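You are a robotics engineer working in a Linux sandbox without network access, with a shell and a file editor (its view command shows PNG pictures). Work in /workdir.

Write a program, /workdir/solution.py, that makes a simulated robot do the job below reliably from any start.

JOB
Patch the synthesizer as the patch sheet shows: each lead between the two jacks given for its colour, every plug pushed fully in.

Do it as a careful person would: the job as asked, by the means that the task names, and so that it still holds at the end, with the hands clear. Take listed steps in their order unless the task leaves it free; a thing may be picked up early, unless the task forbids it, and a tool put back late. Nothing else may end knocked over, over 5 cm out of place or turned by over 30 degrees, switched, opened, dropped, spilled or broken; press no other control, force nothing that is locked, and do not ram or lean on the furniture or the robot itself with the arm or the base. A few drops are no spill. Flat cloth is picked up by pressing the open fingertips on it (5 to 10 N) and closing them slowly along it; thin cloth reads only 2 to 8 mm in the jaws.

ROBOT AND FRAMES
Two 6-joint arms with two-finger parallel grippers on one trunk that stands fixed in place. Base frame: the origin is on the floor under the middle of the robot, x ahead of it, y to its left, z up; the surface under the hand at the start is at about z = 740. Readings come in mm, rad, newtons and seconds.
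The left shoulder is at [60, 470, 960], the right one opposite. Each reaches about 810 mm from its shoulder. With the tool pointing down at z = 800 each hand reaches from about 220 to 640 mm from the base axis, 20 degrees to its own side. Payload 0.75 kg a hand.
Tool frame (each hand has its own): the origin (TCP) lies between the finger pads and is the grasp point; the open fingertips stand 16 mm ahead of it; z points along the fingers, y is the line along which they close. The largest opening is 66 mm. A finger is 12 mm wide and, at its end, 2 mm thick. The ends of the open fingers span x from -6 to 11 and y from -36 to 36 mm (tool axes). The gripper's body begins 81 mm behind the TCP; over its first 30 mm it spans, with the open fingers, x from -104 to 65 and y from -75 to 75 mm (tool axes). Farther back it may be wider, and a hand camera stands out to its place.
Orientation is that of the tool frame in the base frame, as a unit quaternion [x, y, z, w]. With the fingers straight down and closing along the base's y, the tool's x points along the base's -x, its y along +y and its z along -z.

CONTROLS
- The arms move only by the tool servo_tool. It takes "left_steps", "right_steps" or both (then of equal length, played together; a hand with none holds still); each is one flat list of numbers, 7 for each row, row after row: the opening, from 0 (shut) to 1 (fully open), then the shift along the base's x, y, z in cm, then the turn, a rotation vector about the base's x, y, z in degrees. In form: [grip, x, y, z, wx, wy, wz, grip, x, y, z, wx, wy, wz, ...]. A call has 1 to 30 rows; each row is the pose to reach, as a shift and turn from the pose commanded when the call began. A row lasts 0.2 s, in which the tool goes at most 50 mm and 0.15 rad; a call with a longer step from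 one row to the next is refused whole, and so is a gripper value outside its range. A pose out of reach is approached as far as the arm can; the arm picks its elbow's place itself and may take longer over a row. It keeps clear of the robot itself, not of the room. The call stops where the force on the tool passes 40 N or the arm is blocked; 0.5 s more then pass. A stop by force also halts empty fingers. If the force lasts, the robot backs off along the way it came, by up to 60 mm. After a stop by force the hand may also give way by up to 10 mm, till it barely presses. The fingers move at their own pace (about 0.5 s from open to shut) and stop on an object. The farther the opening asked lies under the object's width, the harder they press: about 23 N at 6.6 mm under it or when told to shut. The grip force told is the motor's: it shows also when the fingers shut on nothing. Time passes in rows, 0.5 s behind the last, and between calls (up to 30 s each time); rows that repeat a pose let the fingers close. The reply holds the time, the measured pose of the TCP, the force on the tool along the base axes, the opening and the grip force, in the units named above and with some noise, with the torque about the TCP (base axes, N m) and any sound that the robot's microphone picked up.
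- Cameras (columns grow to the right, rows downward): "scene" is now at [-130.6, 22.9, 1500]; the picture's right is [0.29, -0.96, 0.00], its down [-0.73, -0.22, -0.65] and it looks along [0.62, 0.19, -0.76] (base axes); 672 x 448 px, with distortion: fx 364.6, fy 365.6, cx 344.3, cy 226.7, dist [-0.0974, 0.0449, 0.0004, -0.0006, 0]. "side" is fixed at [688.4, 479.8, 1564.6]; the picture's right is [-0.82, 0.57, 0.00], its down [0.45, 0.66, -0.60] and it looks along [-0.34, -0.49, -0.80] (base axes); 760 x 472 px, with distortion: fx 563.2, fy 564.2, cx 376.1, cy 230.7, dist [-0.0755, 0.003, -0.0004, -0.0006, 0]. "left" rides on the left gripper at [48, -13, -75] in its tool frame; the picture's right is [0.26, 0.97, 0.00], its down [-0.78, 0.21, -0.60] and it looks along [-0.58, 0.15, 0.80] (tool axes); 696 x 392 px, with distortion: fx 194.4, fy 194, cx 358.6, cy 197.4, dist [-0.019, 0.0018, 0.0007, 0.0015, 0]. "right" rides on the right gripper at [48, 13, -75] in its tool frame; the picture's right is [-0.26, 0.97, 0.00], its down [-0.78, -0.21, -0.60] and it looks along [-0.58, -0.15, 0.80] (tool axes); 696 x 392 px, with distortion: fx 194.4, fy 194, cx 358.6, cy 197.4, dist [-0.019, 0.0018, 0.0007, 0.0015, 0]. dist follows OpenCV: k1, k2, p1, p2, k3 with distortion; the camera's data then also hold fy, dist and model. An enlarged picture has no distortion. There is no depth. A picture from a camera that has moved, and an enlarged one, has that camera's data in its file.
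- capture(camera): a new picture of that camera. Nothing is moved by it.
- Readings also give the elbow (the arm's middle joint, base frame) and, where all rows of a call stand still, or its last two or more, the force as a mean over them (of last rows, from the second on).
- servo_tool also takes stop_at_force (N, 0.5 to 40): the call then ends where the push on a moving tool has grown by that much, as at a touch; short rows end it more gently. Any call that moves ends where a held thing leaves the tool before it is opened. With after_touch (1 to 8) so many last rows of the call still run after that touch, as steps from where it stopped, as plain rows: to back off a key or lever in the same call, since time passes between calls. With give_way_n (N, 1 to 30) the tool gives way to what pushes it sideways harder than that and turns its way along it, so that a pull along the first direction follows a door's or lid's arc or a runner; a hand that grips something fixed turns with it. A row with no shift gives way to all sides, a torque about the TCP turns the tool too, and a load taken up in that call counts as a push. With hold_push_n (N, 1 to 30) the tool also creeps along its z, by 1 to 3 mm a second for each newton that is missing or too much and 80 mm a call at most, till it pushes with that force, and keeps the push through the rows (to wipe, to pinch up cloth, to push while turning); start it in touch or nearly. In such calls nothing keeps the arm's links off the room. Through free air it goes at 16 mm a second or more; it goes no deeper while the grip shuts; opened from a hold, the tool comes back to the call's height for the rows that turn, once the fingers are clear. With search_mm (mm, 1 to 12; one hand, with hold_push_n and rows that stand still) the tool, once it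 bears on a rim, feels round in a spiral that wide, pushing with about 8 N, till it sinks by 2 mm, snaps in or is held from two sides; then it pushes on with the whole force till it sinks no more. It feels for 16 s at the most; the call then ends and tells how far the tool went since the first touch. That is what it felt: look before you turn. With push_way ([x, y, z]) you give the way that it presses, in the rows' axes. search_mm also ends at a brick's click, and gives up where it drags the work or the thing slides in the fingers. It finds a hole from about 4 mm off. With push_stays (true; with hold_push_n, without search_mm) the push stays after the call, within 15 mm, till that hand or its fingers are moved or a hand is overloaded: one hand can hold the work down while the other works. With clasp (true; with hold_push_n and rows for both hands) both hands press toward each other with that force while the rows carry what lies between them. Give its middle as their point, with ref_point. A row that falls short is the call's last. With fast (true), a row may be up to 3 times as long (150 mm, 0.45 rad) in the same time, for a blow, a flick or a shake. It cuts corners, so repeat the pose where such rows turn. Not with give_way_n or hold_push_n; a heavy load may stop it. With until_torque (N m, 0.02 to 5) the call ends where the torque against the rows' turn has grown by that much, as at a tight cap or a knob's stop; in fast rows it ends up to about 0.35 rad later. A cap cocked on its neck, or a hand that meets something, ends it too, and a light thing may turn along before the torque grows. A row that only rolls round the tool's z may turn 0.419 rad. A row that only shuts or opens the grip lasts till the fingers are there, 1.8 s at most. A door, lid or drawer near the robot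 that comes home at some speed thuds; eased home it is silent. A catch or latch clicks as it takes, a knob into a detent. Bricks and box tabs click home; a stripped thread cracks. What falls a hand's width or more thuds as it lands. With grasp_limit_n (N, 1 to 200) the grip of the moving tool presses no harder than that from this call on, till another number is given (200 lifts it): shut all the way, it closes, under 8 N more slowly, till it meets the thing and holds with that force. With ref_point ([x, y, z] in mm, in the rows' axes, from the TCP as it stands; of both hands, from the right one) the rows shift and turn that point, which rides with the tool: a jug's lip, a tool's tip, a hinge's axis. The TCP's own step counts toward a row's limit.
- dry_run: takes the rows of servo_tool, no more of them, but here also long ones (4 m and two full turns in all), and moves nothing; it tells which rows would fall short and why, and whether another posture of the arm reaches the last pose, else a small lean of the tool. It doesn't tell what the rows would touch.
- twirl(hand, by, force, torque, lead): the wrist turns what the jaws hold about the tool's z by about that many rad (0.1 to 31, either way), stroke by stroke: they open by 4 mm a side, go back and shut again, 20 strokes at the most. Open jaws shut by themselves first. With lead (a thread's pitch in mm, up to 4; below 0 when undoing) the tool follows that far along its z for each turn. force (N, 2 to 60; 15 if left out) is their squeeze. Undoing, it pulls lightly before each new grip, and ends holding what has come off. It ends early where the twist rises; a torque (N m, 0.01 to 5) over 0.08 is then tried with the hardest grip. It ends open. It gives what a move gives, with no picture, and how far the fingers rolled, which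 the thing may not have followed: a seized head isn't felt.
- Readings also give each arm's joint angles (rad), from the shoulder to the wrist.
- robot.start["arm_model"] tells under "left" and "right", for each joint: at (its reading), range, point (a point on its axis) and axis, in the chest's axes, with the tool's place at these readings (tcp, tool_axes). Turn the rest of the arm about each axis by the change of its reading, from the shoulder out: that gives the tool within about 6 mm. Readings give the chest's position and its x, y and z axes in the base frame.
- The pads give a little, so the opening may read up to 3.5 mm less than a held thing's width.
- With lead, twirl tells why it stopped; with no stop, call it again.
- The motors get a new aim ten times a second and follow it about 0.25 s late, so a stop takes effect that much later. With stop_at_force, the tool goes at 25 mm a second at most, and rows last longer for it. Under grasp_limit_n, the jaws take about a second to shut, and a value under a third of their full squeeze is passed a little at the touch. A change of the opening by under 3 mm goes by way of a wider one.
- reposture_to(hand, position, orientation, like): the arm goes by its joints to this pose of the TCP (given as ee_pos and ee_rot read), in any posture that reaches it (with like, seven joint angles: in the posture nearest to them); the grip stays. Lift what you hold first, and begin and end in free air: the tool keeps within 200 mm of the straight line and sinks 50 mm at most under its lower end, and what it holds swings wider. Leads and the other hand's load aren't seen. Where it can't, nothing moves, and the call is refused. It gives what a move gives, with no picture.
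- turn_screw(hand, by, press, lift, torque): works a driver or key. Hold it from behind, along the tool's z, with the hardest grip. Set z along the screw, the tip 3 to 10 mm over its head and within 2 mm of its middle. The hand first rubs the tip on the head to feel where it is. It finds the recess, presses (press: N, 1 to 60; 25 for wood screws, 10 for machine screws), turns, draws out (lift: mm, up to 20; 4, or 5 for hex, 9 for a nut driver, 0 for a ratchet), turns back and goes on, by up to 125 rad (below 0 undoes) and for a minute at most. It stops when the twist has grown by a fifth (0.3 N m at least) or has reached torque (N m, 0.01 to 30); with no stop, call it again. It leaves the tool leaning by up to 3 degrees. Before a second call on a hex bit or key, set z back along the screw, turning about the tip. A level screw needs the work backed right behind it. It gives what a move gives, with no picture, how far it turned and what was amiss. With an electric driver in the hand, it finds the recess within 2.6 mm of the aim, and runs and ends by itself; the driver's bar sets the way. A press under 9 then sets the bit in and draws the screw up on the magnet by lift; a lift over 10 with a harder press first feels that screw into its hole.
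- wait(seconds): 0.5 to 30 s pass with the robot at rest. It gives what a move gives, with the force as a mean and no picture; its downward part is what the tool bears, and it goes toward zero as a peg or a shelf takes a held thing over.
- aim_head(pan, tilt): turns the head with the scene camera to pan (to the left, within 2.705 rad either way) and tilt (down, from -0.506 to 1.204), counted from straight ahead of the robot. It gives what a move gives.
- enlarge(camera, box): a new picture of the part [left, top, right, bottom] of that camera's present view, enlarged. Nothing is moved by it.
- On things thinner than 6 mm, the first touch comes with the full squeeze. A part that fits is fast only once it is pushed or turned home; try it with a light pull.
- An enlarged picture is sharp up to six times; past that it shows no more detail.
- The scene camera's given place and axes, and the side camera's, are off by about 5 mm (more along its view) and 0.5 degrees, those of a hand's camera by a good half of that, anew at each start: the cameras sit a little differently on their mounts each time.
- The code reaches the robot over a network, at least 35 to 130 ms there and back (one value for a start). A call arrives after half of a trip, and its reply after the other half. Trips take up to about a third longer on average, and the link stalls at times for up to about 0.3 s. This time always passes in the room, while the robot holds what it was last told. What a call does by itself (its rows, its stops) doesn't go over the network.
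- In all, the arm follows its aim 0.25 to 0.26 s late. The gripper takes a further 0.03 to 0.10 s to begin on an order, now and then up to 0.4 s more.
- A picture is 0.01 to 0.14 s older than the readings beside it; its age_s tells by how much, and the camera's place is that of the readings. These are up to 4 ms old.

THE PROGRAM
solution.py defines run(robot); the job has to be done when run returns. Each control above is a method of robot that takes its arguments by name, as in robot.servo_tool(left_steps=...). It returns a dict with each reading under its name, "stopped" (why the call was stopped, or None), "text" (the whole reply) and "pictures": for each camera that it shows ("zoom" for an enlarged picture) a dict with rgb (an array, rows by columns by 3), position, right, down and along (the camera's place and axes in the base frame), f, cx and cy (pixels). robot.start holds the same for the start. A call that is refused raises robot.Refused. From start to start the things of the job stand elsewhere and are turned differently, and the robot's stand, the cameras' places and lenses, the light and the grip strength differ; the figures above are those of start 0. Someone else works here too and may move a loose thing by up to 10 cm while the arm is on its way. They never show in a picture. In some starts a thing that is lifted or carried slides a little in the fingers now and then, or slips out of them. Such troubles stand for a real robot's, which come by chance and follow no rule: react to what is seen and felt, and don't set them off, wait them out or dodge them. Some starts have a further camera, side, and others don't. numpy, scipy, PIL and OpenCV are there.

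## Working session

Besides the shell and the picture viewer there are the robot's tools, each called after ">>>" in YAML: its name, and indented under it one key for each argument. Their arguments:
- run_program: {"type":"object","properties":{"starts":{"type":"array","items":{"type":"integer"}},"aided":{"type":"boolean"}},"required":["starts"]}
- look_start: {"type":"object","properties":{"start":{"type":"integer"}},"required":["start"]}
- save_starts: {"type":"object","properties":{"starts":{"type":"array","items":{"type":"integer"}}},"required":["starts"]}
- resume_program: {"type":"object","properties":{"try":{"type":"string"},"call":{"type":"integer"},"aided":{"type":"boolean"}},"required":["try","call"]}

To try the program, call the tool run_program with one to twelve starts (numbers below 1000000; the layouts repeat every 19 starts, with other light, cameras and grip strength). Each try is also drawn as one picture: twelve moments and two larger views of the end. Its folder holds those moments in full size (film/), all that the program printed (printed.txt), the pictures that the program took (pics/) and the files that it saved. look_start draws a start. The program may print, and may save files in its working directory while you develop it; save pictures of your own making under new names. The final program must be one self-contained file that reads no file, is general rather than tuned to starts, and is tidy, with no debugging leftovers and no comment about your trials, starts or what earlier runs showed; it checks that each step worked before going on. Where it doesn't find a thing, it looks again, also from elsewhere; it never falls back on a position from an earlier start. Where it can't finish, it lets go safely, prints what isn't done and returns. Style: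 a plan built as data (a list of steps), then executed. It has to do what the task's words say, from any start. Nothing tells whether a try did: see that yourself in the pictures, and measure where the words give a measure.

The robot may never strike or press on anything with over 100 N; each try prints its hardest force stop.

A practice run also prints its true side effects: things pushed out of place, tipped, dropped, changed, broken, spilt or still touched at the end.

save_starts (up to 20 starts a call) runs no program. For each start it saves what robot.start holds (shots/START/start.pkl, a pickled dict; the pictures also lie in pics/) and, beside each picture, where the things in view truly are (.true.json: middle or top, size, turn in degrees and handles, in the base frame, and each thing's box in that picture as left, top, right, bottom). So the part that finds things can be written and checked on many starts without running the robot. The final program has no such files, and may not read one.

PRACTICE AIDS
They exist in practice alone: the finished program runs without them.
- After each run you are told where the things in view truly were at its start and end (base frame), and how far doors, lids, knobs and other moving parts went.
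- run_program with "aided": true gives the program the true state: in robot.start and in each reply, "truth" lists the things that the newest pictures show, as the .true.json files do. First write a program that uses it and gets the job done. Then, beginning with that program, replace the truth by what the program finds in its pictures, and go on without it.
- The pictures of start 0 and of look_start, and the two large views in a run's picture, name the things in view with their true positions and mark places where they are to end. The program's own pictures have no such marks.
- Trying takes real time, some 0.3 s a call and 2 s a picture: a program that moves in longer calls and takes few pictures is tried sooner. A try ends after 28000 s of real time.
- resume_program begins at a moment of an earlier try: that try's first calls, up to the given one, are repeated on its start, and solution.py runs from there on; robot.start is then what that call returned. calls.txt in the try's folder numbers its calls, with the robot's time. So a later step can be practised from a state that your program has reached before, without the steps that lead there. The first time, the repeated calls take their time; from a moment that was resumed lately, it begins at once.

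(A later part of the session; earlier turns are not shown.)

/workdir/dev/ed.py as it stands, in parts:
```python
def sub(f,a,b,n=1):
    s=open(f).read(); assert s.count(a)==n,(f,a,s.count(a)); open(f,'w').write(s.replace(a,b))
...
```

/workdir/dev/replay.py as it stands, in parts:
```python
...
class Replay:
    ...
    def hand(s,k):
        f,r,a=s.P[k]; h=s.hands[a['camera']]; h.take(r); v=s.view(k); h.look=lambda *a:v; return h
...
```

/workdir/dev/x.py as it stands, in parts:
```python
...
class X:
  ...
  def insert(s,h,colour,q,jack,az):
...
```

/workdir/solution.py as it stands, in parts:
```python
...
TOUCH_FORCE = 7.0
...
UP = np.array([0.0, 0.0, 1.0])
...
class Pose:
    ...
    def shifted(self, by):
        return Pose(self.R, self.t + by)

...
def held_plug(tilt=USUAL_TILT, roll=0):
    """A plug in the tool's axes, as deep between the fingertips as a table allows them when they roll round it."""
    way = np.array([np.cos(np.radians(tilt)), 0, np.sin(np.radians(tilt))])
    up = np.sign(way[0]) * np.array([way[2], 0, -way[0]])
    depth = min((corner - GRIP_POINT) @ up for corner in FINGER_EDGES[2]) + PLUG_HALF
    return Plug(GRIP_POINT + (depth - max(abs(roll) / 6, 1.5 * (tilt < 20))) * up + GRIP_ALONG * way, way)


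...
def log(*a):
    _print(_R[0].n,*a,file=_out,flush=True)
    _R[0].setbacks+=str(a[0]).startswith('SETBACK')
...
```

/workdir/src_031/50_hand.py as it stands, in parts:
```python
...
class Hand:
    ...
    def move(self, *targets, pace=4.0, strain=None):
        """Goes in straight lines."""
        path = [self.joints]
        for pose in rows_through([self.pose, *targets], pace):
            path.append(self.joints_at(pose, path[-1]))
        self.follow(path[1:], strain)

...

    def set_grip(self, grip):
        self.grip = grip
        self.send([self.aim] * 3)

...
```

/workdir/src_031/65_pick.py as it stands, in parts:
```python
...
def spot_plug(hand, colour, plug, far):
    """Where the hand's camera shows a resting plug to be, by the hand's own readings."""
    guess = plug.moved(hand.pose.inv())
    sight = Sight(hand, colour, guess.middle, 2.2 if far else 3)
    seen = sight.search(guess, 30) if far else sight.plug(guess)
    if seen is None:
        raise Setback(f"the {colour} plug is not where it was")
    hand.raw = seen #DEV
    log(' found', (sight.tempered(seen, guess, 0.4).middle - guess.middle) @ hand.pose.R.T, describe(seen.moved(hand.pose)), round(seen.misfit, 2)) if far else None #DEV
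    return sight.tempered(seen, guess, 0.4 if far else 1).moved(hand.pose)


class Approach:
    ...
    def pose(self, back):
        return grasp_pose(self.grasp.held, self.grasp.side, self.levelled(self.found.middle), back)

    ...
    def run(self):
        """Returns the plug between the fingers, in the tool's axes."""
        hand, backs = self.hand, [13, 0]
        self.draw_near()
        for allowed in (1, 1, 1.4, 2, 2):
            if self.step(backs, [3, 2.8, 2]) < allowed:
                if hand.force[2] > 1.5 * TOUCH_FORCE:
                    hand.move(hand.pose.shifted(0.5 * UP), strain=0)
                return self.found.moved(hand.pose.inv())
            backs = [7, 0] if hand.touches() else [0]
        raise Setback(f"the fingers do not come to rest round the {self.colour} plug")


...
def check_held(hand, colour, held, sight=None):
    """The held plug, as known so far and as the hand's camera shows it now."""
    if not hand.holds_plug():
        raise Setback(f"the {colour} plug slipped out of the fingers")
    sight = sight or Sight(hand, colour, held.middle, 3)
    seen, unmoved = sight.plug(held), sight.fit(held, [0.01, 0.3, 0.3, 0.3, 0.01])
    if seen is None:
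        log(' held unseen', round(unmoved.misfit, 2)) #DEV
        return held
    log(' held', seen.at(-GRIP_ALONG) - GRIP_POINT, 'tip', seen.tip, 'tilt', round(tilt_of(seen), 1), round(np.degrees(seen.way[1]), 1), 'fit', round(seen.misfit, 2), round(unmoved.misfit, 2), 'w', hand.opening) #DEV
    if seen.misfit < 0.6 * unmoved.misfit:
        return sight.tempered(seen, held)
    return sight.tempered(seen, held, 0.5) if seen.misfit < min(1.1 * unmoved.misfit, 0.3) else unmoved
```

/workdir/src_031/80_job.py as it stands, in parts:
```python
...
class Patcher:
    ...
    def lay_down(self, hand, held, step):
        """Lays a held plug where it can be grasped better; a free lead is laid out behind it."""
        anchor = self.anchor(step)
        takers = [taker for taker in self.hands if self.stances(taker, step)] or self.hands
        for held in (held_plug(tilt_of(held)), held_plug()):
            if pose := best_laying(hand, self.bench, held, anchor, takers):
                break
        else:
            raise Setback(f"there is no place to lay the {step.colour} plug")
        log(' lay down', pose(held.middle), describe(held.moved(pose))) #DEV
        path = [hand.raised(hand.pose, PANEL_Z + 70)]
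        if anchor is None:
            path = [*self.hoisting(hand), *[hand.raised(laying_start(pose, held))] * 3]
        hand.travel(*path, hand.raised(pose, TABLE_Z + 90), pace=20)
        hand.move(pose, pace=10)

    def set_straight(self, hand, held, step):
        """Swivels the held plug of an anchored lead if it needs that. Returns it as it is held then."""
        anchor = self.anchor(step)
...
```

```bash
cd /workdir && cat src/00_head.py src/30_plug.py src/60_grasp.py
```

```text
"""Patches the synthesizer as its patch sheet shows. Lengths are in mm."""

from collections import namedtuple
from itertools import cycle, product

import cv2
import numpy as np
from scipy import ndimage
from scipy.spatial import cKDTree
from scipy.spatial.transform import Rotation

PIXEL_MIDDLE = 0.5
TABLE_Z = 740.0
TABLE_MIDDLE = np.array([420.0, 0.0, TABLE_Z])

# The leads' colours: their hue, how far it may stray, and their least saturation.
HUES = {"red": (2, 14, 0.45), "yellow": (48, 14, 0.45), "green": (122, 50, 0.28), "blue": (220, 26, 0.3),
        "purple": (280, 35, 0.3)}

# A plug, along its axis from the shoulder that meets the panel.
PIN, BODY, TAIL = 14.0, 26.0, 10.0
PIN_RADIUS, BODY_RADIUS, TAIL_RADII, CABLE_RADIUS = 1.75, 5.5, (4.5, 2.8), 1.9
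PLUG_HALF = 5.1

# An arching cable holds its loose plug up on the pin, about so many degrees from upright.
USUAL_LEAN = 47.0

# The panel, seen from the front: x to the right, y to the back, from its middle.
PANEL_Z = TABLE_Z + 52.0
PANEL_HALF, SYNTH_HALF = np.array([168.0, 60.0]), (182.0, 63.0)
MODULES = [("CLOCK", "RUN", "RESET"), ("LFO", "RATE", "SYNC"), ("OSC", "PITCH", "WIDTH"),
           ("ENV", "GATE", "HOLD"), ("FILTER", "IN", "CUTOFF"), ("AMP", "IN", "LEVEL")]
MODULE_X = 56.0 * (np.arange(6) - 2.5)
JACKS = {f"{module} {name}": np.array([x + dx, y, 0.0])
         for (module, first, second), x in zip(MODULES, MODULE_X)
         for name, dx, y in ((first, -14, 4), (second, 14, 4), ("OUT", 0, -34))}
KNOB_Y = 46.0
ARCH_HEIGHT = 100.0

# The patch sheet leans back and shows the panel enlarged, this far up from its foot.
SHEET_LEAN, DIAGRAM_SCALE, DIAGRAM_RISE = np.radians(30), 1.13, 201.0

# Outline edges of one finger in the tool's axes, y counted from its gripping face.
FINGER_EDGES = np.array([[[7.4, 2.45, 16], [15.0, 17.5, -20]],
                         [[-21.1, 5.5, -40], [-1.95, 0.4, 16]],
                         [[-1.95, 0.4, 16], [7.4, 0.4, 16]]])
FULL_OPENING, LOOK_OPENING, PICK_OPENING, RELEASE_OPENING = 66.0, 44.0, 22.0, 18.0
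HELD_OPENING, HELD_SLACK = 9.8, 1.6
TOUCH_FORCE = 7.0

# Sections of one finger (z, x from and to, y from and to) and the hand's blocks (x, y and z, each from and to).
FINGER_SECTIONS = np.array([[-77, -26, 27, 6.5, 26], [-44, -22, 26, 6, 26], [-30, -18, 17, 4.6, 21.7],
                            [16, -2, 7.4, 0.3, 2.5]])
HAND_BLOCKS = [((-26, 22), (-75, 75), (-113, -77)), ((45, 65), (-24, 24), (-95, -75)),
               ((-104, -62), (-22, 22), (-148, -95)), ((-118, -104), (-22, 22), (-148, -115)),
               ((-35, 35), (-35, 35), (-230, -113))]

# The robot's own stand and shoulders, as upright blocks: x, y, half their width and depth, and their top.
ROBOT_POSTS = [(0, 0, 180, 600, 834), (60, 470, 105, 105, 1020), (60, -470, 105, 105, 1020)]

# The arm's joints: sag and growth of the friction band (rad for each N m of load), the band itself (rad)
# and their stiffness (N m for each rad).
SAG = np.array([0, 2.9, 2.0, 9.0, 4.0, 0]) / 1000
BAND = np.array([2.4, 8.0, 6.0, 2.0, 2.5, 2.0]) / 1000
BAND_GROWTH = np.array([0, 1.6, 0, 0, 0, 0]) / 1000
STIFFNESS = np.array([150.0, 265.0, 265.0, 150.0, 150.0, 40.0])


class Setback(Exception):
    """A step did not work; the scene has to be looked at anew."""
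# ---------------------------------------------------------------- plugs

class Plug:
    """A plug's shoulder and the way its pin points."""

    def __init__(self, shoulder, way, misfit=0.0):
        self.shoulder, self.way, self.misfit = np.asarray(shoulder, float), unit(way), misfit

    def at(self, along):
        return self.shoulder + np.multiply.outer(along, self.way)

    @property
    def tip(self):
        return self.at(PIN)

    @property
    def middle(self):
        return self.at(-BODY / 2)

    def moved(self, pose):
        return Plug(pose(self.shoulder), pose.R @ self.way, self.misfit)


def rings(corners, *radii_and_heights):
    angles = (np.arange(corners) + 0.5) * 2 * np.pi / corners
    return np.array([[r * np.cos(a), r * np.sin(a), z] for r, z in radii_and_heights for a in angles])


# Body, tail and the start of the cable, from the middle of the body.
PLUG_PARTS = [rings(8, (BODY_RADIUS, BODY / 2), (BODY_RADIUS, -BODY / 2)),
              rings(12, (TAIL_RADII[0], 2 - BODY / 2), (TAIL_RADII[0], -BODY / 2), (TAIL_RADII[1], -BODY / 2 - TAIL)),
              rings(12, (CABLE_RADIUS, -BODY / 2), (CABLE_RADIUS, -BODY / 2 - TAIL - 12))]
PLUG_PIN = rings(12, (PIN_RADIUS, BODY / 2), (PIN_RADIUS, BODY / 2 + PIN))


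def outline_distance(view, frame, pixels):
    """How far pixels lie outside the coloured outline of a plug at frame (in the camera's axes)."""
    def outside(part):
        corners = view.pixels(frame(part))
        hull = corners[cv2.convexHull(corners.astype(np.float32), returnPoints=False)[:, 0]]
        way = unit(np.roll(hull, -1, 0) - hull)
        normals = np.column_stack([way[:, 1], -way[:, 0]])
        return (normals @ pixels.T - (hull * normals).sum(1)[:, None]).max(0)

    distance = np.min([outside(part) for part in PLUG_PARTS], axis=0)
    pin_in_front = frame.R[:, 2] @ frame([0, 0, BODY / 2]) < 0
    return np.maximum(distance, -outside(PLUG_PIN)) if pin_in_front else distance


def fit_plug(view, cover, guess, normal, spread, hidden=None):
    """Fits the plug's outline to cover, all in the camera's axes.

    spread tells how sure the guess is: along normal, sideways and lengthwise (mm), then in its
    turn about normal and its tilt toward it (degrees). The misfit is the outline's mean error in mm.
    """
    start = Pose(axes(guess.way, normal), guess.middle)
    scale = view.focal[0] / max(start.t[2], 40.0)
    usable = np.ones(cover.shape, bool) if hidden is None else ~hidden

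    def surroundings(x, width, stride=1):
        """The usable pixels up to a width round the plug, and how far each lies outside it."""
        frame = start.nudged(x)
        ends = view.pixels(frame([[0, 0, BODY / 2], [0, 0, -BODY / 2 - TAIL - 2.5]]))
        low = np.clip(ends.min(0) - 8 * scale - width, 0, view.size - 1).astype(int)
        high = np.clip(ends.max(0) + 8 * scale + width, 0, view.size - 1).astype(int)
        pixels = np.mgrid[low[0]:high[0] + 1:stride, low[1]:high[1] + 1:stride].reshape(2, -1).T
        pixels = pixels[((pixels - ends[1]) @ (ends[0] - ends[1]) >= 0) & usable[pixels[:, 1], pixels[:, 0]]]
        return pixels, outline_distance(view, frame, pixels)

    def hide_clutter(x):
        """Leaves out where more of the same colour lies against the outline. Returns that share of the outline."""
        pixels, outside = surroundings(x, 0)
        clutter = np.zeros(cover.shape, bool)
        clutter[pixels[:, 1], pixels[:, 0]] = outside > 1.5 * scale + 1
        near = cv2.distanceTransform(np.uint8(~clutter | (cover < 0.5)), cv2.DIST_L2, 3) < 2.5 * scale + 2
        usable[near] = False
        return np.average(near[pixels[:, 1], pixels[:, 0]], weights=(np.abs(outside) < 1) + 1e-6)

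    def settle(x, blur, roll, rounds):
        stride = int(blur)
        pixels, outside = surroundings(x, 3 * blur, stride)
        pixels = pixels[np.abs(outside) < 3 * blur]
        if len(pixels) * stride ** 2 < 25 * scale * 6 * blur:
            return x, np.inf
        seen = (cv2.GaussianBlur(cover, (0, 0), np.sqrt(blur ** 2 - 1)) if blur > 1.2 else cover)
        seen = seen[pixels[:, 1], pixels[:, 0]]

        def misses(y):
            return 0.5 - 0.5 * np.tanh(0.85 * (outline_distance(view, start.nudged(y), pixels) - y[6]) / blur) - seen

        x = robust_fit(misses, x, [*spread, roll, 0.1], 0.25, rounds)[0]
        return x, (np.sqrt(np.mean(misses(x) ** 2)) * 4.6 * blur + max(abs(x[6]) - 1.3, 0)) / scale

    x = np.zeros(7)
    for blur in (2.0, 1.0, 0.4):
        x, misfit = settle(x, max(1.1, blur * scale), 0.01, 3)
    if scale > 3 and misfit < 1.5:
        tries = [settle(x + [0, 0, 0, 0, 0, roll, 0], 1.1, 30, 3) for roll in (-15, 0, 15)]
        x, misfit = settle(min(tries, key=lambda found: found[1])[0], 1.1, 30, 3)
    if 0.3 < misfit < 1.2:
        unseen = 0.9 * hide_clutter(x)
        clear, rest = settle(settle(x, max(1.1, 0.6 * scale), 0.01, 3)[0], 1.1, 0.01, 3)
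        if rest + unseen < misfit:
            x, misfit = clear, rest + unseen
    frame = start.nudged(x)
    spine = view.pixels(frame(np.outer(np.linspace(-BODY / 2 - TAIL, BODY / 2, 19), UP)))
    if np.mean(sample(cover, spine) * view.inside(spine)) < 0.35:
        misfit = np.inf
    plug = Plug(frame([0, 0, BODY / 2]), frame.R[:, 2], misfit)
    plug.frame, plug.x = frame, x #DEV
    return plug


def plug_shapes(cover, scale, most=4):
    """Where cover looks like a plug seen at scale (px per mm): (its middle, its way in the picture), best first."""
    grain = 0.6
    coarse = cv2.resize(cover, None, fx=grain / scale, fy=grain / scale, interpolation=cv2.INTER_AREA)
    rows, columns = np.mgrid[-18:19, -18:19] / grain
    angles = np.radians(np.arange(0, 360, 12))
    scores = []
    for angle in angles:
        along = (columns * np.cos(angle) + rows * np.sin(angle)) / 0.95
        aside = np.abs(rows * np.cos(angle) - columns * np.sin(angle))
        radius = np.interp(along, [-BODY / 2 - TAIL, -BODY / 2], [TAIL_RADII[1], PLUG_HALF])
        outside = np.maximum(aside - radius, along - BODY / 2)
        telling = np.where(along > BODY / 2, 2, np.clip(aside - 1.5, 0.2, 1) * (along > -BODY / 2 - TAIL))
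        kernel = np.tanh(0.5 - outside) * (outside < 4) * telling
        kernel /= np.where(kernel > 0, kernel[kernel > 0].sum(), -kernel[kernel < 0].sum())
        scores.append(cv2.filter2D(coarse, -1, kernel, borderType=cv2.BORDER_CONSTANT))
    best, turn = np.max(scores, axis=0), np.argmax(scores, axis=0)
    shapes = []
    while len(shapes) < most and best.max() > 0.33:
        column, row = cv2.minMaxLoc(best)[3]
        shapes.append(((np.array([column, row]) + 0.5) * scale / grain - 0.5, heading(angles[turn[row, column]])[:2]))
        plug_shapes.scores = getattr(plug_shapes, 'scores', [])[-9:] + [round(float(best.max()), 2)] #DEV
        cv2.line(best, *[tuple(int(n) for n in np.round([column, row] + end * grain * shapes[-1][1]))
                         for end in (12, -24)], 0, int(15 * grain))
    return shapes


def slanted_ways(view, pixel, way, slants):
    """The ray through a pixel, and the ways in space that show there along a way in the picture."""
    ray, ahead = unit(view.rays([pixel, pixel + way]))
    return ray, [np.cos(slant) * unit(ahead - ray) + np.sin(slant) * ray for slant in np.radians(slants)]


def resting_height(way):
    """How far above a level the middle of a plug is that lies on it, or leans on its pin."""
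    return max(PLUG_HALF, 1.5 - (PIN + BODY / 2) * way[2])


def resting_plug(view, cover, hidden, pixel, way, level):
    """The plug, lying or leaning on a level, that shows at a pixel of a far camera; in the base frame."""
    up = view.pose.R.T @ UP
    fits = []
    for sense in (1, -1):
        ray, ways = slanted_ways(view, pixel, sense * way, (0, -15, 15, -30, 30, -45, 45))
        flat = unit(ways[0] - ray * (ways[0] @ up) / (ray @ up))
        for guess in [flat] + [w for w in ways if w @ up < -0.2]:
            middle = ray * (level + resting_height(view.pose.R @ guess) - view.pose.t[2]) / (ray @ up)
            plug = fit_plug(view, cover, Plug(middle + guess * BODY / 2, guess), up if guess is flat else ray,
                            [0.3, 5, 5, 15, 1], hidden).moved(view.pose)
            steeper = max(USUAL_LEAN - angle_between(plug.way, -UP), 0)
            rarity = 0.9 if guess is flat else 1 + min((steeper / 30) ** 2, 0.5)
            fits.append((plug.misfit * rarity, plug))
    resting_plug.fits = fits #DEV
    return min(fits, key=lambda fit: fit[0])[1]
# ---------------------------------------------------------------- choosing grasps and stances

Grasp = namedtuple("Grasp", "cost held side")
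Stance = namedtuple("Stance", "cost facing")
Raking = namedtuple("Raking", "cost over start end")

ACROSS = np.array([0.0, 1.0, 0.0])
TOWARD_CAMERA = unit([0.45, 0.0, -0.89])
HOVER = np.array([-10.0, 0.0, 24.0])
FINGERTIPS = np.array([2.7, 0.0, 16.0])
GRIP_POINT, GRIP_ALONG = np.array([1.0, 0.0, 11.8]), 15.0

# A held plug's tilt from the tool's x toward its z, in degrees. Near the usual one the hand can plug it in while its
# camera sees the jack. From farther off it can be swivelled there; held the other way round, it can only be moved.
USUAL_TILT = 35
PLUGGING_TILTS = (35, 30, 40, 45, 25)
SWIVELLING_TILTS = (*PLUGGING_TILTS, 15, 5, -5, -15, -25, 55, 65)
MOVING_TILTS = (*SWIVELLING_TILTS, 180, 195, 210)


def held_plug(tilt=USUAL_TILT, roll=0):
    """A plug in the tool's axes, as deep between the fingertips as a table allows them when they roll round it."""
    way = np.array([np.cos(np.radians(tilt)), 0, np.sin(np.radians(tilt))])
    up = np.sign(way[0]) * np.array([way[2], 0, -way[0]])
    depth = min((corner - GRIP_POINT) @ up for corner in FINGER_EDGES[2]) + PLUG_HALF
    return Plug(GRIP_POINT + (depth - max(abs(roll) / 6, 1.5 * (tilt < 20))) * up + GRIP_ALONG * way, way)


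def tilt_of(held):
    return np.degrees(np.arctan2(held.way[2], held.way[0]))


def fit_for_plugging(held, leeway=21):
    return abs(tilt_of(held) - USUAL_TILT) < leeway


def swivelled(held):
    """How a plug is about to be held once it has been swivelled."""
    return held_plug(np.clip(tilt_of(held), 23, 38))


def grasp_pose(held, side, plug, back=0.0):
    """The tool's pose with a plug where it is to be held, closing along side; or so far back from there."""
    R = axes(plug.way, side) @ axes(held.way, ACROSS).T
    return Pose(R, plug.middle + R @ (back * TOWARD_CAMERA - held.middle))


def level_side(held, plug):
    return np.sign(held.way[0]) * unit(np.cross(plug.way - [1e-3, 0, 0], UP))


def level_pose(held, plug):
    return grasp_pose(held, level_side(held, plug), plug)


def awkwardness(hand, bench, poses, opening):
    """A cost for going to the last of these poses through the others; infinite where the hand can't."""
    ease = np.inf
    for pose in poses[::-1]:
        ease = min(ease, hand.chain.ease(pose))
        if ease < 0.7:
            return np.inf
    clearance = min(bench.clearance(hand, pose, opening) for pose in poses)
    return 3 / ease ** 2 + max(10 - clearance, 0) ** 2 / 25 if clearance > 0 else np.inf


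def best_grasp(hand, bench, plug, tilts, rolls=None, near=None):
    """The easiest grasp of a plug, if need be one that is turned little from the pose near; or None."""
    flat = plug.way[2] > -0.2
    best = Grasp(np.inf, None, None)
    for tilt, roll in product(tilts, rolls or sorted(range(-18, 19, 6) if flat else range(-165, 181, 15), key=abs)):
        held = held_plug(tilt, roll * flat)
        side = rotation(np.radians(roll) * plug.way) @ level_side(held, plug)
        poses = [grasp_pose(held, side, plug, back) for back in (60, 25, 0)]
        unusual = abs(tilt - USUAL_TILT)
        cost = min((unusual / 6.5) ** 2, 6 + unusual / 30) + (side[2] / (0.12 if flat else 0.5)) ** 2
        cost += near.turn_to(poses[0]) / 20 if near else 0
        if cost < best.cost and poses[0].R[2, 2] < -0.3:
            cost += awkwardness(hand, bench, poses, PICK_OPENING)
            best = min(best, Grasp(cost, held, side), key=lambda grasp: grasp.cost)
    return best if best.held else None


def best_raking(hand, bench, plug):
    """The easiest way to set the shut fingertips behind a plug and draw it away from the synthesizer; or None."""
    place = bench.panel.inv()(plug.middle)[:2]
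    beyond = np.sign(place) * np.maximum(np.abs(place) - SYNTH_HALF, 0)
    away = bench.panel.R @ unit([*beyond - [0, 0.1], 0])
    rakings = []
    for behind, lean, sense in product((8, 5, 2), (0, 0.3, 0.55, 0.7), (1, -1)):
        R = axes(-UP - lean * away, sense * np.cross(UP, away))
        start = Pose(R, plug.middle - behind * away - 3 * UP - R @ FINGERTIPS)
        poses = [start.shifted(40 * UP + 15 * away), start, start.shifted(50 * away)]
        rakings.append(Raking(8 - behind + awkwardness(hand, bench, poses, 0), *poses))
    best = min(rakings, key=lambda raking: raking.cost)
    return best if best.cost < np.inf else None


def upright(held, tip):
    """The tool's pose, facing along x, with its plug pointing down and the plug's tip at a place."""
    R = axes(-UP, [1, 0, 0]) @ axes(held.way, UP).T
    return Pose(R, tip - R @ held.tip)


def jack_axes(jack, facing):
    return Pose(rotation(facing * UP), JACKS[jack])


def best_stance(hand, bench, held, colour, jack):
    """The easiest way to face a jack with a held plug, as an angle in the panel's axes; or None."""
    held, stances = held if fit_for_plugging(held) else swivelled(held), []
    for aside in range(-70, 71, 5):
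        frame = bench.panel @ jack_axes(jack, np.radians(90 + aside))
        poses = [frame @ upright(held, tip) for tip in (HOVER, -PIN * UP)]
        cost = (aside / 35) ** 2 + awkwardness(hand, bench, poses, RELEASE_OPENING)
        if cost < np.inf:
            cost += bench.tangle(poses[-1], {**bench.seated, jack: colour})
        stances.append(Stance(cost, np.radians(90 + aside)))
    return min(stances) if min(stances).cost < np.inf else None


def laying_start(pose, held):
    """Where a hanging lead has to begin, so that it is laid out behind its plug on the way to a pose."""
    return pose.shifted(-150 * pose.R @ held.way + 285 * UP)


def best_place(bench, anchor, cost_of):
    """The best place for a plug to lie, by what its lead would come to lie on and by a further cost; or None.

    anchor is where the lead's other end is plugged in, if it is.
    """
    places = []
    for x, y, angle in product(range(-350, 351, 50), range(-210, -119, 30), np.radians(range(0, 360, 30))):
        plug = Plug([x, y, TABLE_Z + PLUG_HALF - PANEL_Z], heading(angle)).moved(bench.panel)
        cost = 40 * bench.litter(plug.middle, 35) + 15 * bench.litter(plug.at(-110), 60)
        if anchor is None:
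            cost += max(y + 140, y - 220 * np.sin(angle) + 140, 0) / 15
            cost += max(bench.edge + 115 - plug.at([0, -220])[:, 0].min(), 0) ** 2 / 200
        else:
            away = (plug.shoulder - anchor) * [1, 1, 0]
            cost += ((np.linalg.norm(away) - 135) / 20) ** 2 + (angle_between(away, plug.way) / 25) ** 2
        places.append((cost, plug))
    best = (np.inf, None)
    for cost, plug in sorted(places, key=lambda place: place[0]):
        if cost < best[0]:
            best = min(best, (cost + cost_of(plug), plug), key=lambda place: place[0])
    log('  place cost', round(best[0], 1), best[1] and (best[1].middle, describe(best[1]))) #DEV
    return best[1]


def best_swivelling(hand, bench, held, anchor):
    """The poses through which the hand leans back, as far as it can, with a held plug flat on the table; or None."""
    first, last = (tilt_of(held), 40) if tilt_of(held) < USUAL_TILT else (30, 30)
    helds = [held_plug(tilt) for tilt in np.linspace(first, last, int((last - first) / 14) + 2)]

    def cost_of(plug):
        poses = [level_pose(helds[end], plug).shifted(rise * UP) for end, rise in product((0, -1), (80, 3))]
        return awkwardness(hand, bench, poses, RELEASE_OPENING)

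    place = best_place(bench, anchor, cost_of)
    return place and [level_pose(each, place) for each in helds]


def best_laying(hand, bench, held, anchor, takers):
    """The pose in which to lay a held plug down so that one of the takers can grasp it for plugging, or None.

    The plug of an anchored lead is leant on its pin, and may fall flat.
    """
    def resting(plug):
        return plug if anchor is None else Plug(plug.shoulder + 6 * UP, plug.way - 0.7 * UP)

    def regrasping(plug):
        grasps = [best_grasp(taker, bench, plug, [35, 25, 5, -15], [0]) for taker in takers]
        return min([grasp.cost for grasp in grasps if grasp] + [20])

    def cost_of(plug):
        pose = level_pose(held, resting(plug))
        cost = awkwardness(hand, bench, [pose.shifted(80 * UP), pose.shifted(6 * UP)], PICK_OPENING)
        return cost + regrasping(plug) + regrasping(resting(plug)) if cost < np.inf else cost

    place = best_place(bench, anchor, cost_of)
    return place and level_pose(held, resting(place)).shifted(3 * UP)
```

```bash
cd /workdir && python3 - <<'E'
import sys
sys.path.insert(0,'dev')
from ed import *
sub('src/65_pick.py','''    """The held plug, as known so far and as the hand's camera shows it now."""
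''','''    """The held plug, as known so far and as the hand's camera shows it now.

    One that has swung out of sight is taken to be held the other way round.
    """
''',1)
sub('src/65_pick.py','''    if seen is None:
        log(' held unseen',''','''    if unmoved.misfit == np.inf and (seen is None or seen.misfit > 0.4):
        log(' held SWUNG') #DEV
        return held_plug(180)
    if seen is None:
        log(' held unseen',''',1)
sub('src/65_pick.py','''                if hand.force[2] > 1.5 * TOUCH_FORCE:
                    hand.move(hand.pose.shifted(0.5 * UP), strain=0)
''','''                hand.ease_off()
''',1)
sub('src/50_hand.py','''    def set_grip(self, grip):
''','''    def ease_off(self):
        """Takes the push off fingertips that bear hard on something."""
        if self.force[2] > 1.5 * TOUCH_FORCE:
            self.move(self.pose.shifted(0.5 * UP), strain=0)

    def set_grip(self, grip):
''',1)
sub('src/80_job.py','''        hand.move(pose, pace=10)

''','''        hand.move(pose, pace=10)
        hand.ease_off()

''',1)
E
cat build.sh; ./build.sh final && python3 dev/names.py; wc solution.py; cat src/55_bench.py | grep -v '#DEV'
```

```text
#!/bin/bash
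cd /workdir
python3 - "$@" <<'Q'
import sys,glob
parts=[open(f).read().rstrip('\n') for f in sorted(glob.glob('src/*.py'))]
open('dev/lib.py','w').write('\n\n\n'.join(parts)+'\n')
if sys.argv[1:]==['final']:
    open('solution.py','w').write('\n'.join(l for l in '\n\n\n'.join(parts).split('\n') if '#DEV' not in l)+'\n')
elif sys.argv[1:]!=['lib']:
    parts+=[open(f).read().rstrip('\n') for f in sys.argv[1:]]
    open('solution.py','w').write('\n\n\n'.join(parts)+'\n')
Q
 1927 11508 93514 solution.py
# ---------------------------------------------------------------- the bench, as the cameras show it

Loose = namedtuple("Loose", "plug crowding")


class Eye:
    """A camera that stands still for now, where the robot reads it or at a pose that is better known."""

    def __init__(self, robot, camera, pose=None):
        self.robot, self.camera = robot, camera
        self.view = View(robot.capture(camera=camera)["pictures"][camera])
        self.view.pose = pose or self.view.pose

    def look(self, point, width):
        """A picture round a point, about this wide there."""
        zoom = self.view.size[0] / self.view.scale_at(point) / width
        view = enlarged(self.robot, self.camera, self.view.size, self.view.project(point), np.clip(zoom, 1.2, 6))
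        view.pose = self.view.pose
        return view

    def tied_to(self, panel):
        """The same camera, shifted so that it sees the panel where the scene camera does."""
        seen, likeness = spot(self.view, self.view.grey, drawn_panel, PANEL_HALF + 10, [panel], PANEL_HALF + 50)
        if likeness > 0.4:
            self.view.pose = self.view.pose.shifted(panel.t - seen.t)
        return self


def hand_points(opening):
    """Points on the hand's surface, and how far each lies from the fingertips."""
    def span(a, b):
        return np.linspace(a, b, int(abs(b - a) / 14) + 2)

    points = []
    for z in np.r_[16:-30:-6, -30:-77:-12]:
        x0, x1, y0, y1 = (np.interp(z, FINGER_SECTIONS[:, 0], column) for column in FINGER_SECTIONS.T[1:])
        points += [(x, side * (y + opening / 2), z) for x, y, side in product(span(x0, x1), (y0, y1), (1, -1))]
    for block in HAND_BLOCKS:
        points += product(*(span(*ends) for ends in block))
    points = np.array(points)
    return points, np.hypot(points[:, 0], points[:, 2] - 16)


HAND_POINTS = {opening: hand_points(opening) for opening in (0, RELEASE_OPENING, PICK_OPENING)}


def gap_to_posts(points, posts):
    """Each point's distance from the nearest upright block, given as x, y, half its width and depth, and its top."""
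    posts = np.array(posts, float)[:, None]
    beyond = np.concatenate([np.abs(points[:, :2] - posts[..., :2]) - posts[..., 2:4],
                             points[:, 2:] - posts[..., 4:]], -1)
    return (np.linalg.norm(np.maximum(beyond, 0), axis=-1) + np.minimum(beyond.max(-1), 0)).min(0)


class Bench:
    """Where the synthesizer, the sheet and the leads are, which jacks hold a plug, and which of those stand proud."""

    def __init__(self, robot):
        self.robot = robot
        self.panel = self.picture = self.diagram = self.head = None
        self.overview = self.leads = self.edge = None
        self.seated, self.proud = {}, {}

    def turn_head(self, pan):
        self.robot.aim_head(pan=pan, tilt=0.9)
        self.head = Eye(self.robot, "scene")

    def find_panel(self):
        """Finds the panel anew; the first time, it keeps a picture of it to know it by."""
        for pan in (0.0, 0.4, -0.4):
            self.turn_head(pan)
            self.panel, likeness = spot_panel(self.head.look(TABLE_MIDDLE + [0, 500 * pan, 0], 1000))
            view = self.view_panel() if likeness > 0.4 else None
            if view:
                return view
        raise Setback("the synthesizer is not in view")

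    def view_panel(self):
        """Updates the panel's pose. Returns a picture whose pose is in the panel's axes, or None if it is gone."""
        view = self.head.look(self.panel.t, 440)
        camera = self.panel.inv() @ view.pose
        picture = drawn_panel(PRINT_SCALE) if self.picture is None else self.picture
        change, agree = track_panel(view, Pose(), camera, picture, np.array([5, 5, 8, 0.5, 0.5, 2]), (12, 4, 3),
                                    Colours(view.rgb).leads(margin=2))
        if agree < 12:
            return None
        self.panel = level_panel(view, change @ camera)
        view.pose = change @ camera
        if self.picture is None:
            grid = view.project(panel_grid(PRINT_SCALE)).astype(np.float32)
            self.picture = cv2.remap(view.grey, grid, None, cv2.INTER_CUBIC)
        return view

    def find_edge(self):
        """Notes how near to the robot the table shows, along the base's x."""
        view = self.head.look(TABLE_MIDDLE, 1150)
        xs = np.arange(self.panel.t[0] - 160, 150, -2)
        strips = [[(x, y, TABLE_Z) for x in xs] for y in range(-300, 301, 20)]
        grey = np.median(sample(view.grey, view.project(strips)), 0)
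        self.edge = xs[np.argmin(grey[3:] - grey[:-3])]

    def read_patch(self):
        patch = {}
        for aside, width in ((0, 700), (-150, 700), (150, 700), (0, 1000)):
            found, diagram = read_sheet(self.head.look(self.panel([aside, 220, 90]), width))
            if len(found) > len(patch):
                patch, self.diagram = found, diagram
            if len(patch) == len(HUES):
                break
        return patch

    def seat_height(self, view, colours, jack, colour):
        """How far the plug in a jack stands out above its seat, or None if it isn't there.

        A plug that is known to have gone in may be hidden by others; any other has to show clearly.
        """
        home, known = Plug(JACKS[jack], -UP), jack in self.seated
        hidden = colours.leads(but=colour)
        spine = view.project(home.at(np.linspace(-BODY, -8, 10)))
        if sample((colours.mask(colour) | hidden & known).astype(np.float32), spine).mean() < 0.6:
            return None
        to_camera = view.pose.inv()
        plug = fit_plug(view, colours.cover(colour), home.moved(to_camera), to_camera.R[:, 1],
                        [0.02, 0.5, 4, 1, 0.1], hidden).moved(view.pose)
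        if plug.misfit < 0.6 and -2 < plug.shoulder[2] < PIN:
            return plug.shoulder[2]
        return 0.0 if known else None

    def level_under(self, view, pixel):
        """The heights of what may carry a thing that shows at a pixel."""
        x, y, _ = self.panel.inv()(view.on_level(pixel, PANEL_Z + PLUG_HALF)[0])
        gap = max(abs(x) - SYNTH_HALF[0], abs(y) - SYNTH_HALF[1])
        return [PANEL_Z] * int(gap < 5) + [TABLE_Z] * int(gap > -15)

    def loose_plugs(self, eye, colour, worst, shunned):
        """The plugs of a colour that a camera shows outside the jacks, other than the shunned ones."""
        wide = eye.look(TABLE_MIDDLE, 1150)
        colours = Colours(wide.rgb)
        if eye is self.head:
            self.overview, self.leads = wide, colours.leads().astype(np.float32)
        cover = colours.cover(colour)
        foot = 25 - DIAGRAM_RISE
        sheet = self.diagram([[-230, foot, 0], [230, foot, 0], [230, 100, 0], [-230, 100, 0]])
        cv2.fillConvexPoly(cover, np.clip(wide.project(sheet), -9999, 9999).astype(np.int32), 0)
        broad = int(24 * wide.scale_at(TABLE_MIDDLE))
        cover[cv2.dilate(cv2.blur(cover, (broad, broad)), np.ones((broad + 3,) * 2)) > 0.85] = 0
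        standing = [Plug(self.panel(JACKS[jack]), -UP) for jack in self.seated if self.seated[jack] == colour]

        found, views = [], []
        for pixel, _ in plug_shapes(cover, wide.scale_at(TABLE_MIDDLE), 10):
            place = wide.on_level(pixel, TABLE_Z + 15)[0]
            if (len(found) + len(standing) >= 2 or len(views) == 4 or place[0] > self.diagram.t[0] - 60
                    or abs(place[1]) > 520 or any(view.inside(view.project(place), 70) for view in views)):
                continue
            view = eye.look(place, 290)
            views.append(view)
            found += self.plugs_in(view, colour, standing + shunned + [loose.plug for loose in found], worst)
        return sorted(found, key=lambda loose: loose.plug.misfit)[:2 - len(standing)]

    def plugs_in(self, view, colour, known, worst):
        """The resting plugs of a colour in a close picture, other than the known ones."""
        colours = Colours(view.rgb)
        cover, hidden = colours.cover(colour), colours.leads(but=colour)
        leads = colours.leads(margin=0).astype(np.float32)
        scale = view.scale_at(view.on_level(view.size / 2, TABLE_Z + 15)[0])
        flanks = np.array(list(product([0], [-16, -13, -10, -7.5, 7.5, 10, 13, 16], range(-22, -6, 2))))
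        found = []

        def is_new(pixel):
            return all(np.linalg.norm(view.project(plug.middle) - pixel) > 8 * scale
                       for plug in known + [loose.plug for loose in found])

        for pixel, way in plug_shapes(cover, scale):
            if is_new(pixel) and view.inside(pixel, 20 * scale):
                plug = min((resting_plug(view, cover, hidden, pixel, way, level)
                            for level in self.level_under(view, pixel)), key=lambda plug: plug.misfit)
                if plug.misfit < worst and plug.way[2] < 0.25 and is_new(view.project(plug.middle)):
                    frame = Pose(axes(plug.way, view.pose.t - plug.middle), plug.shoulder)
                    found.append(Loose(plug, sample(leads, view.project(frame(flanks))).mean()))
        return found

    def litter(self, place, radius):
        """The share of the table round a place that leads cover."""
        points = panel_grid(0.5, (radius, radius)) + [*place[:2], TABLE_Z + 3]
        return sample(self.leads, self.overview.project(points)).mean()

    def tangle(self, pose, plugged):
        """A cost for the hand's body coming near the cables that arch between these jacks."""
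        points, spans = HAND_POINTS[RELEASE_OPENING]
        posts = [(*place[:2], 0, 0, ARCH_HEIGHT) for a, b in product(plugged, repeat=2) if plugged[a] == plugged[b]
                 for place in np.linspace(JACKS[a], (JACKS[a] + JACKS[b]) / 2, 6)]
        gap = gap_to_posts((self.panel.inv() @ pose)(points[spans > 90]), posts).min()
        return (max(45 - gap, 0) / 15) ** 2

    def clearance(self, hand, pose, opening):
        """How much room a hand has at a pose, beyond what its errors need."""
        points, spans = HAND_POINTS[opening]
        points = pose(points)
        posts = [(0, 0, *SYNTH_HALF, 0)] + [(x, KNOB_Y, 9, 9, 16) for x in MODULE_X]
        posts += [(*JACKS[jack][:2], PLUG_HALF, PLUG_HALF, BODY + TAIL) for jack in self.seated]
        back = max(self.panel.t[0], pose.t[0]) + 40
        gaps = np.min([gap_to_posts(self.panel.inv()(points), posts),
                       gap_to_posts(points - hand.chain.shift, ROBOT_POSTS),
                       points[:, 2] - TABLE_Z - 30 * ((spans > 80) & (np.abs(points[:, 1]) > 350)),
                       (points - [back, 0, TABLE_Z]) @ [-np.cos(SHEET_LEAN), 0, np.sin(SHEET_LEAN)]], axis=0)
        return ((gaps - np.interp(spans, [8, 50, 200], [-2.3, 4, 17])) / (0.2 + spans / 150)).min()
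```

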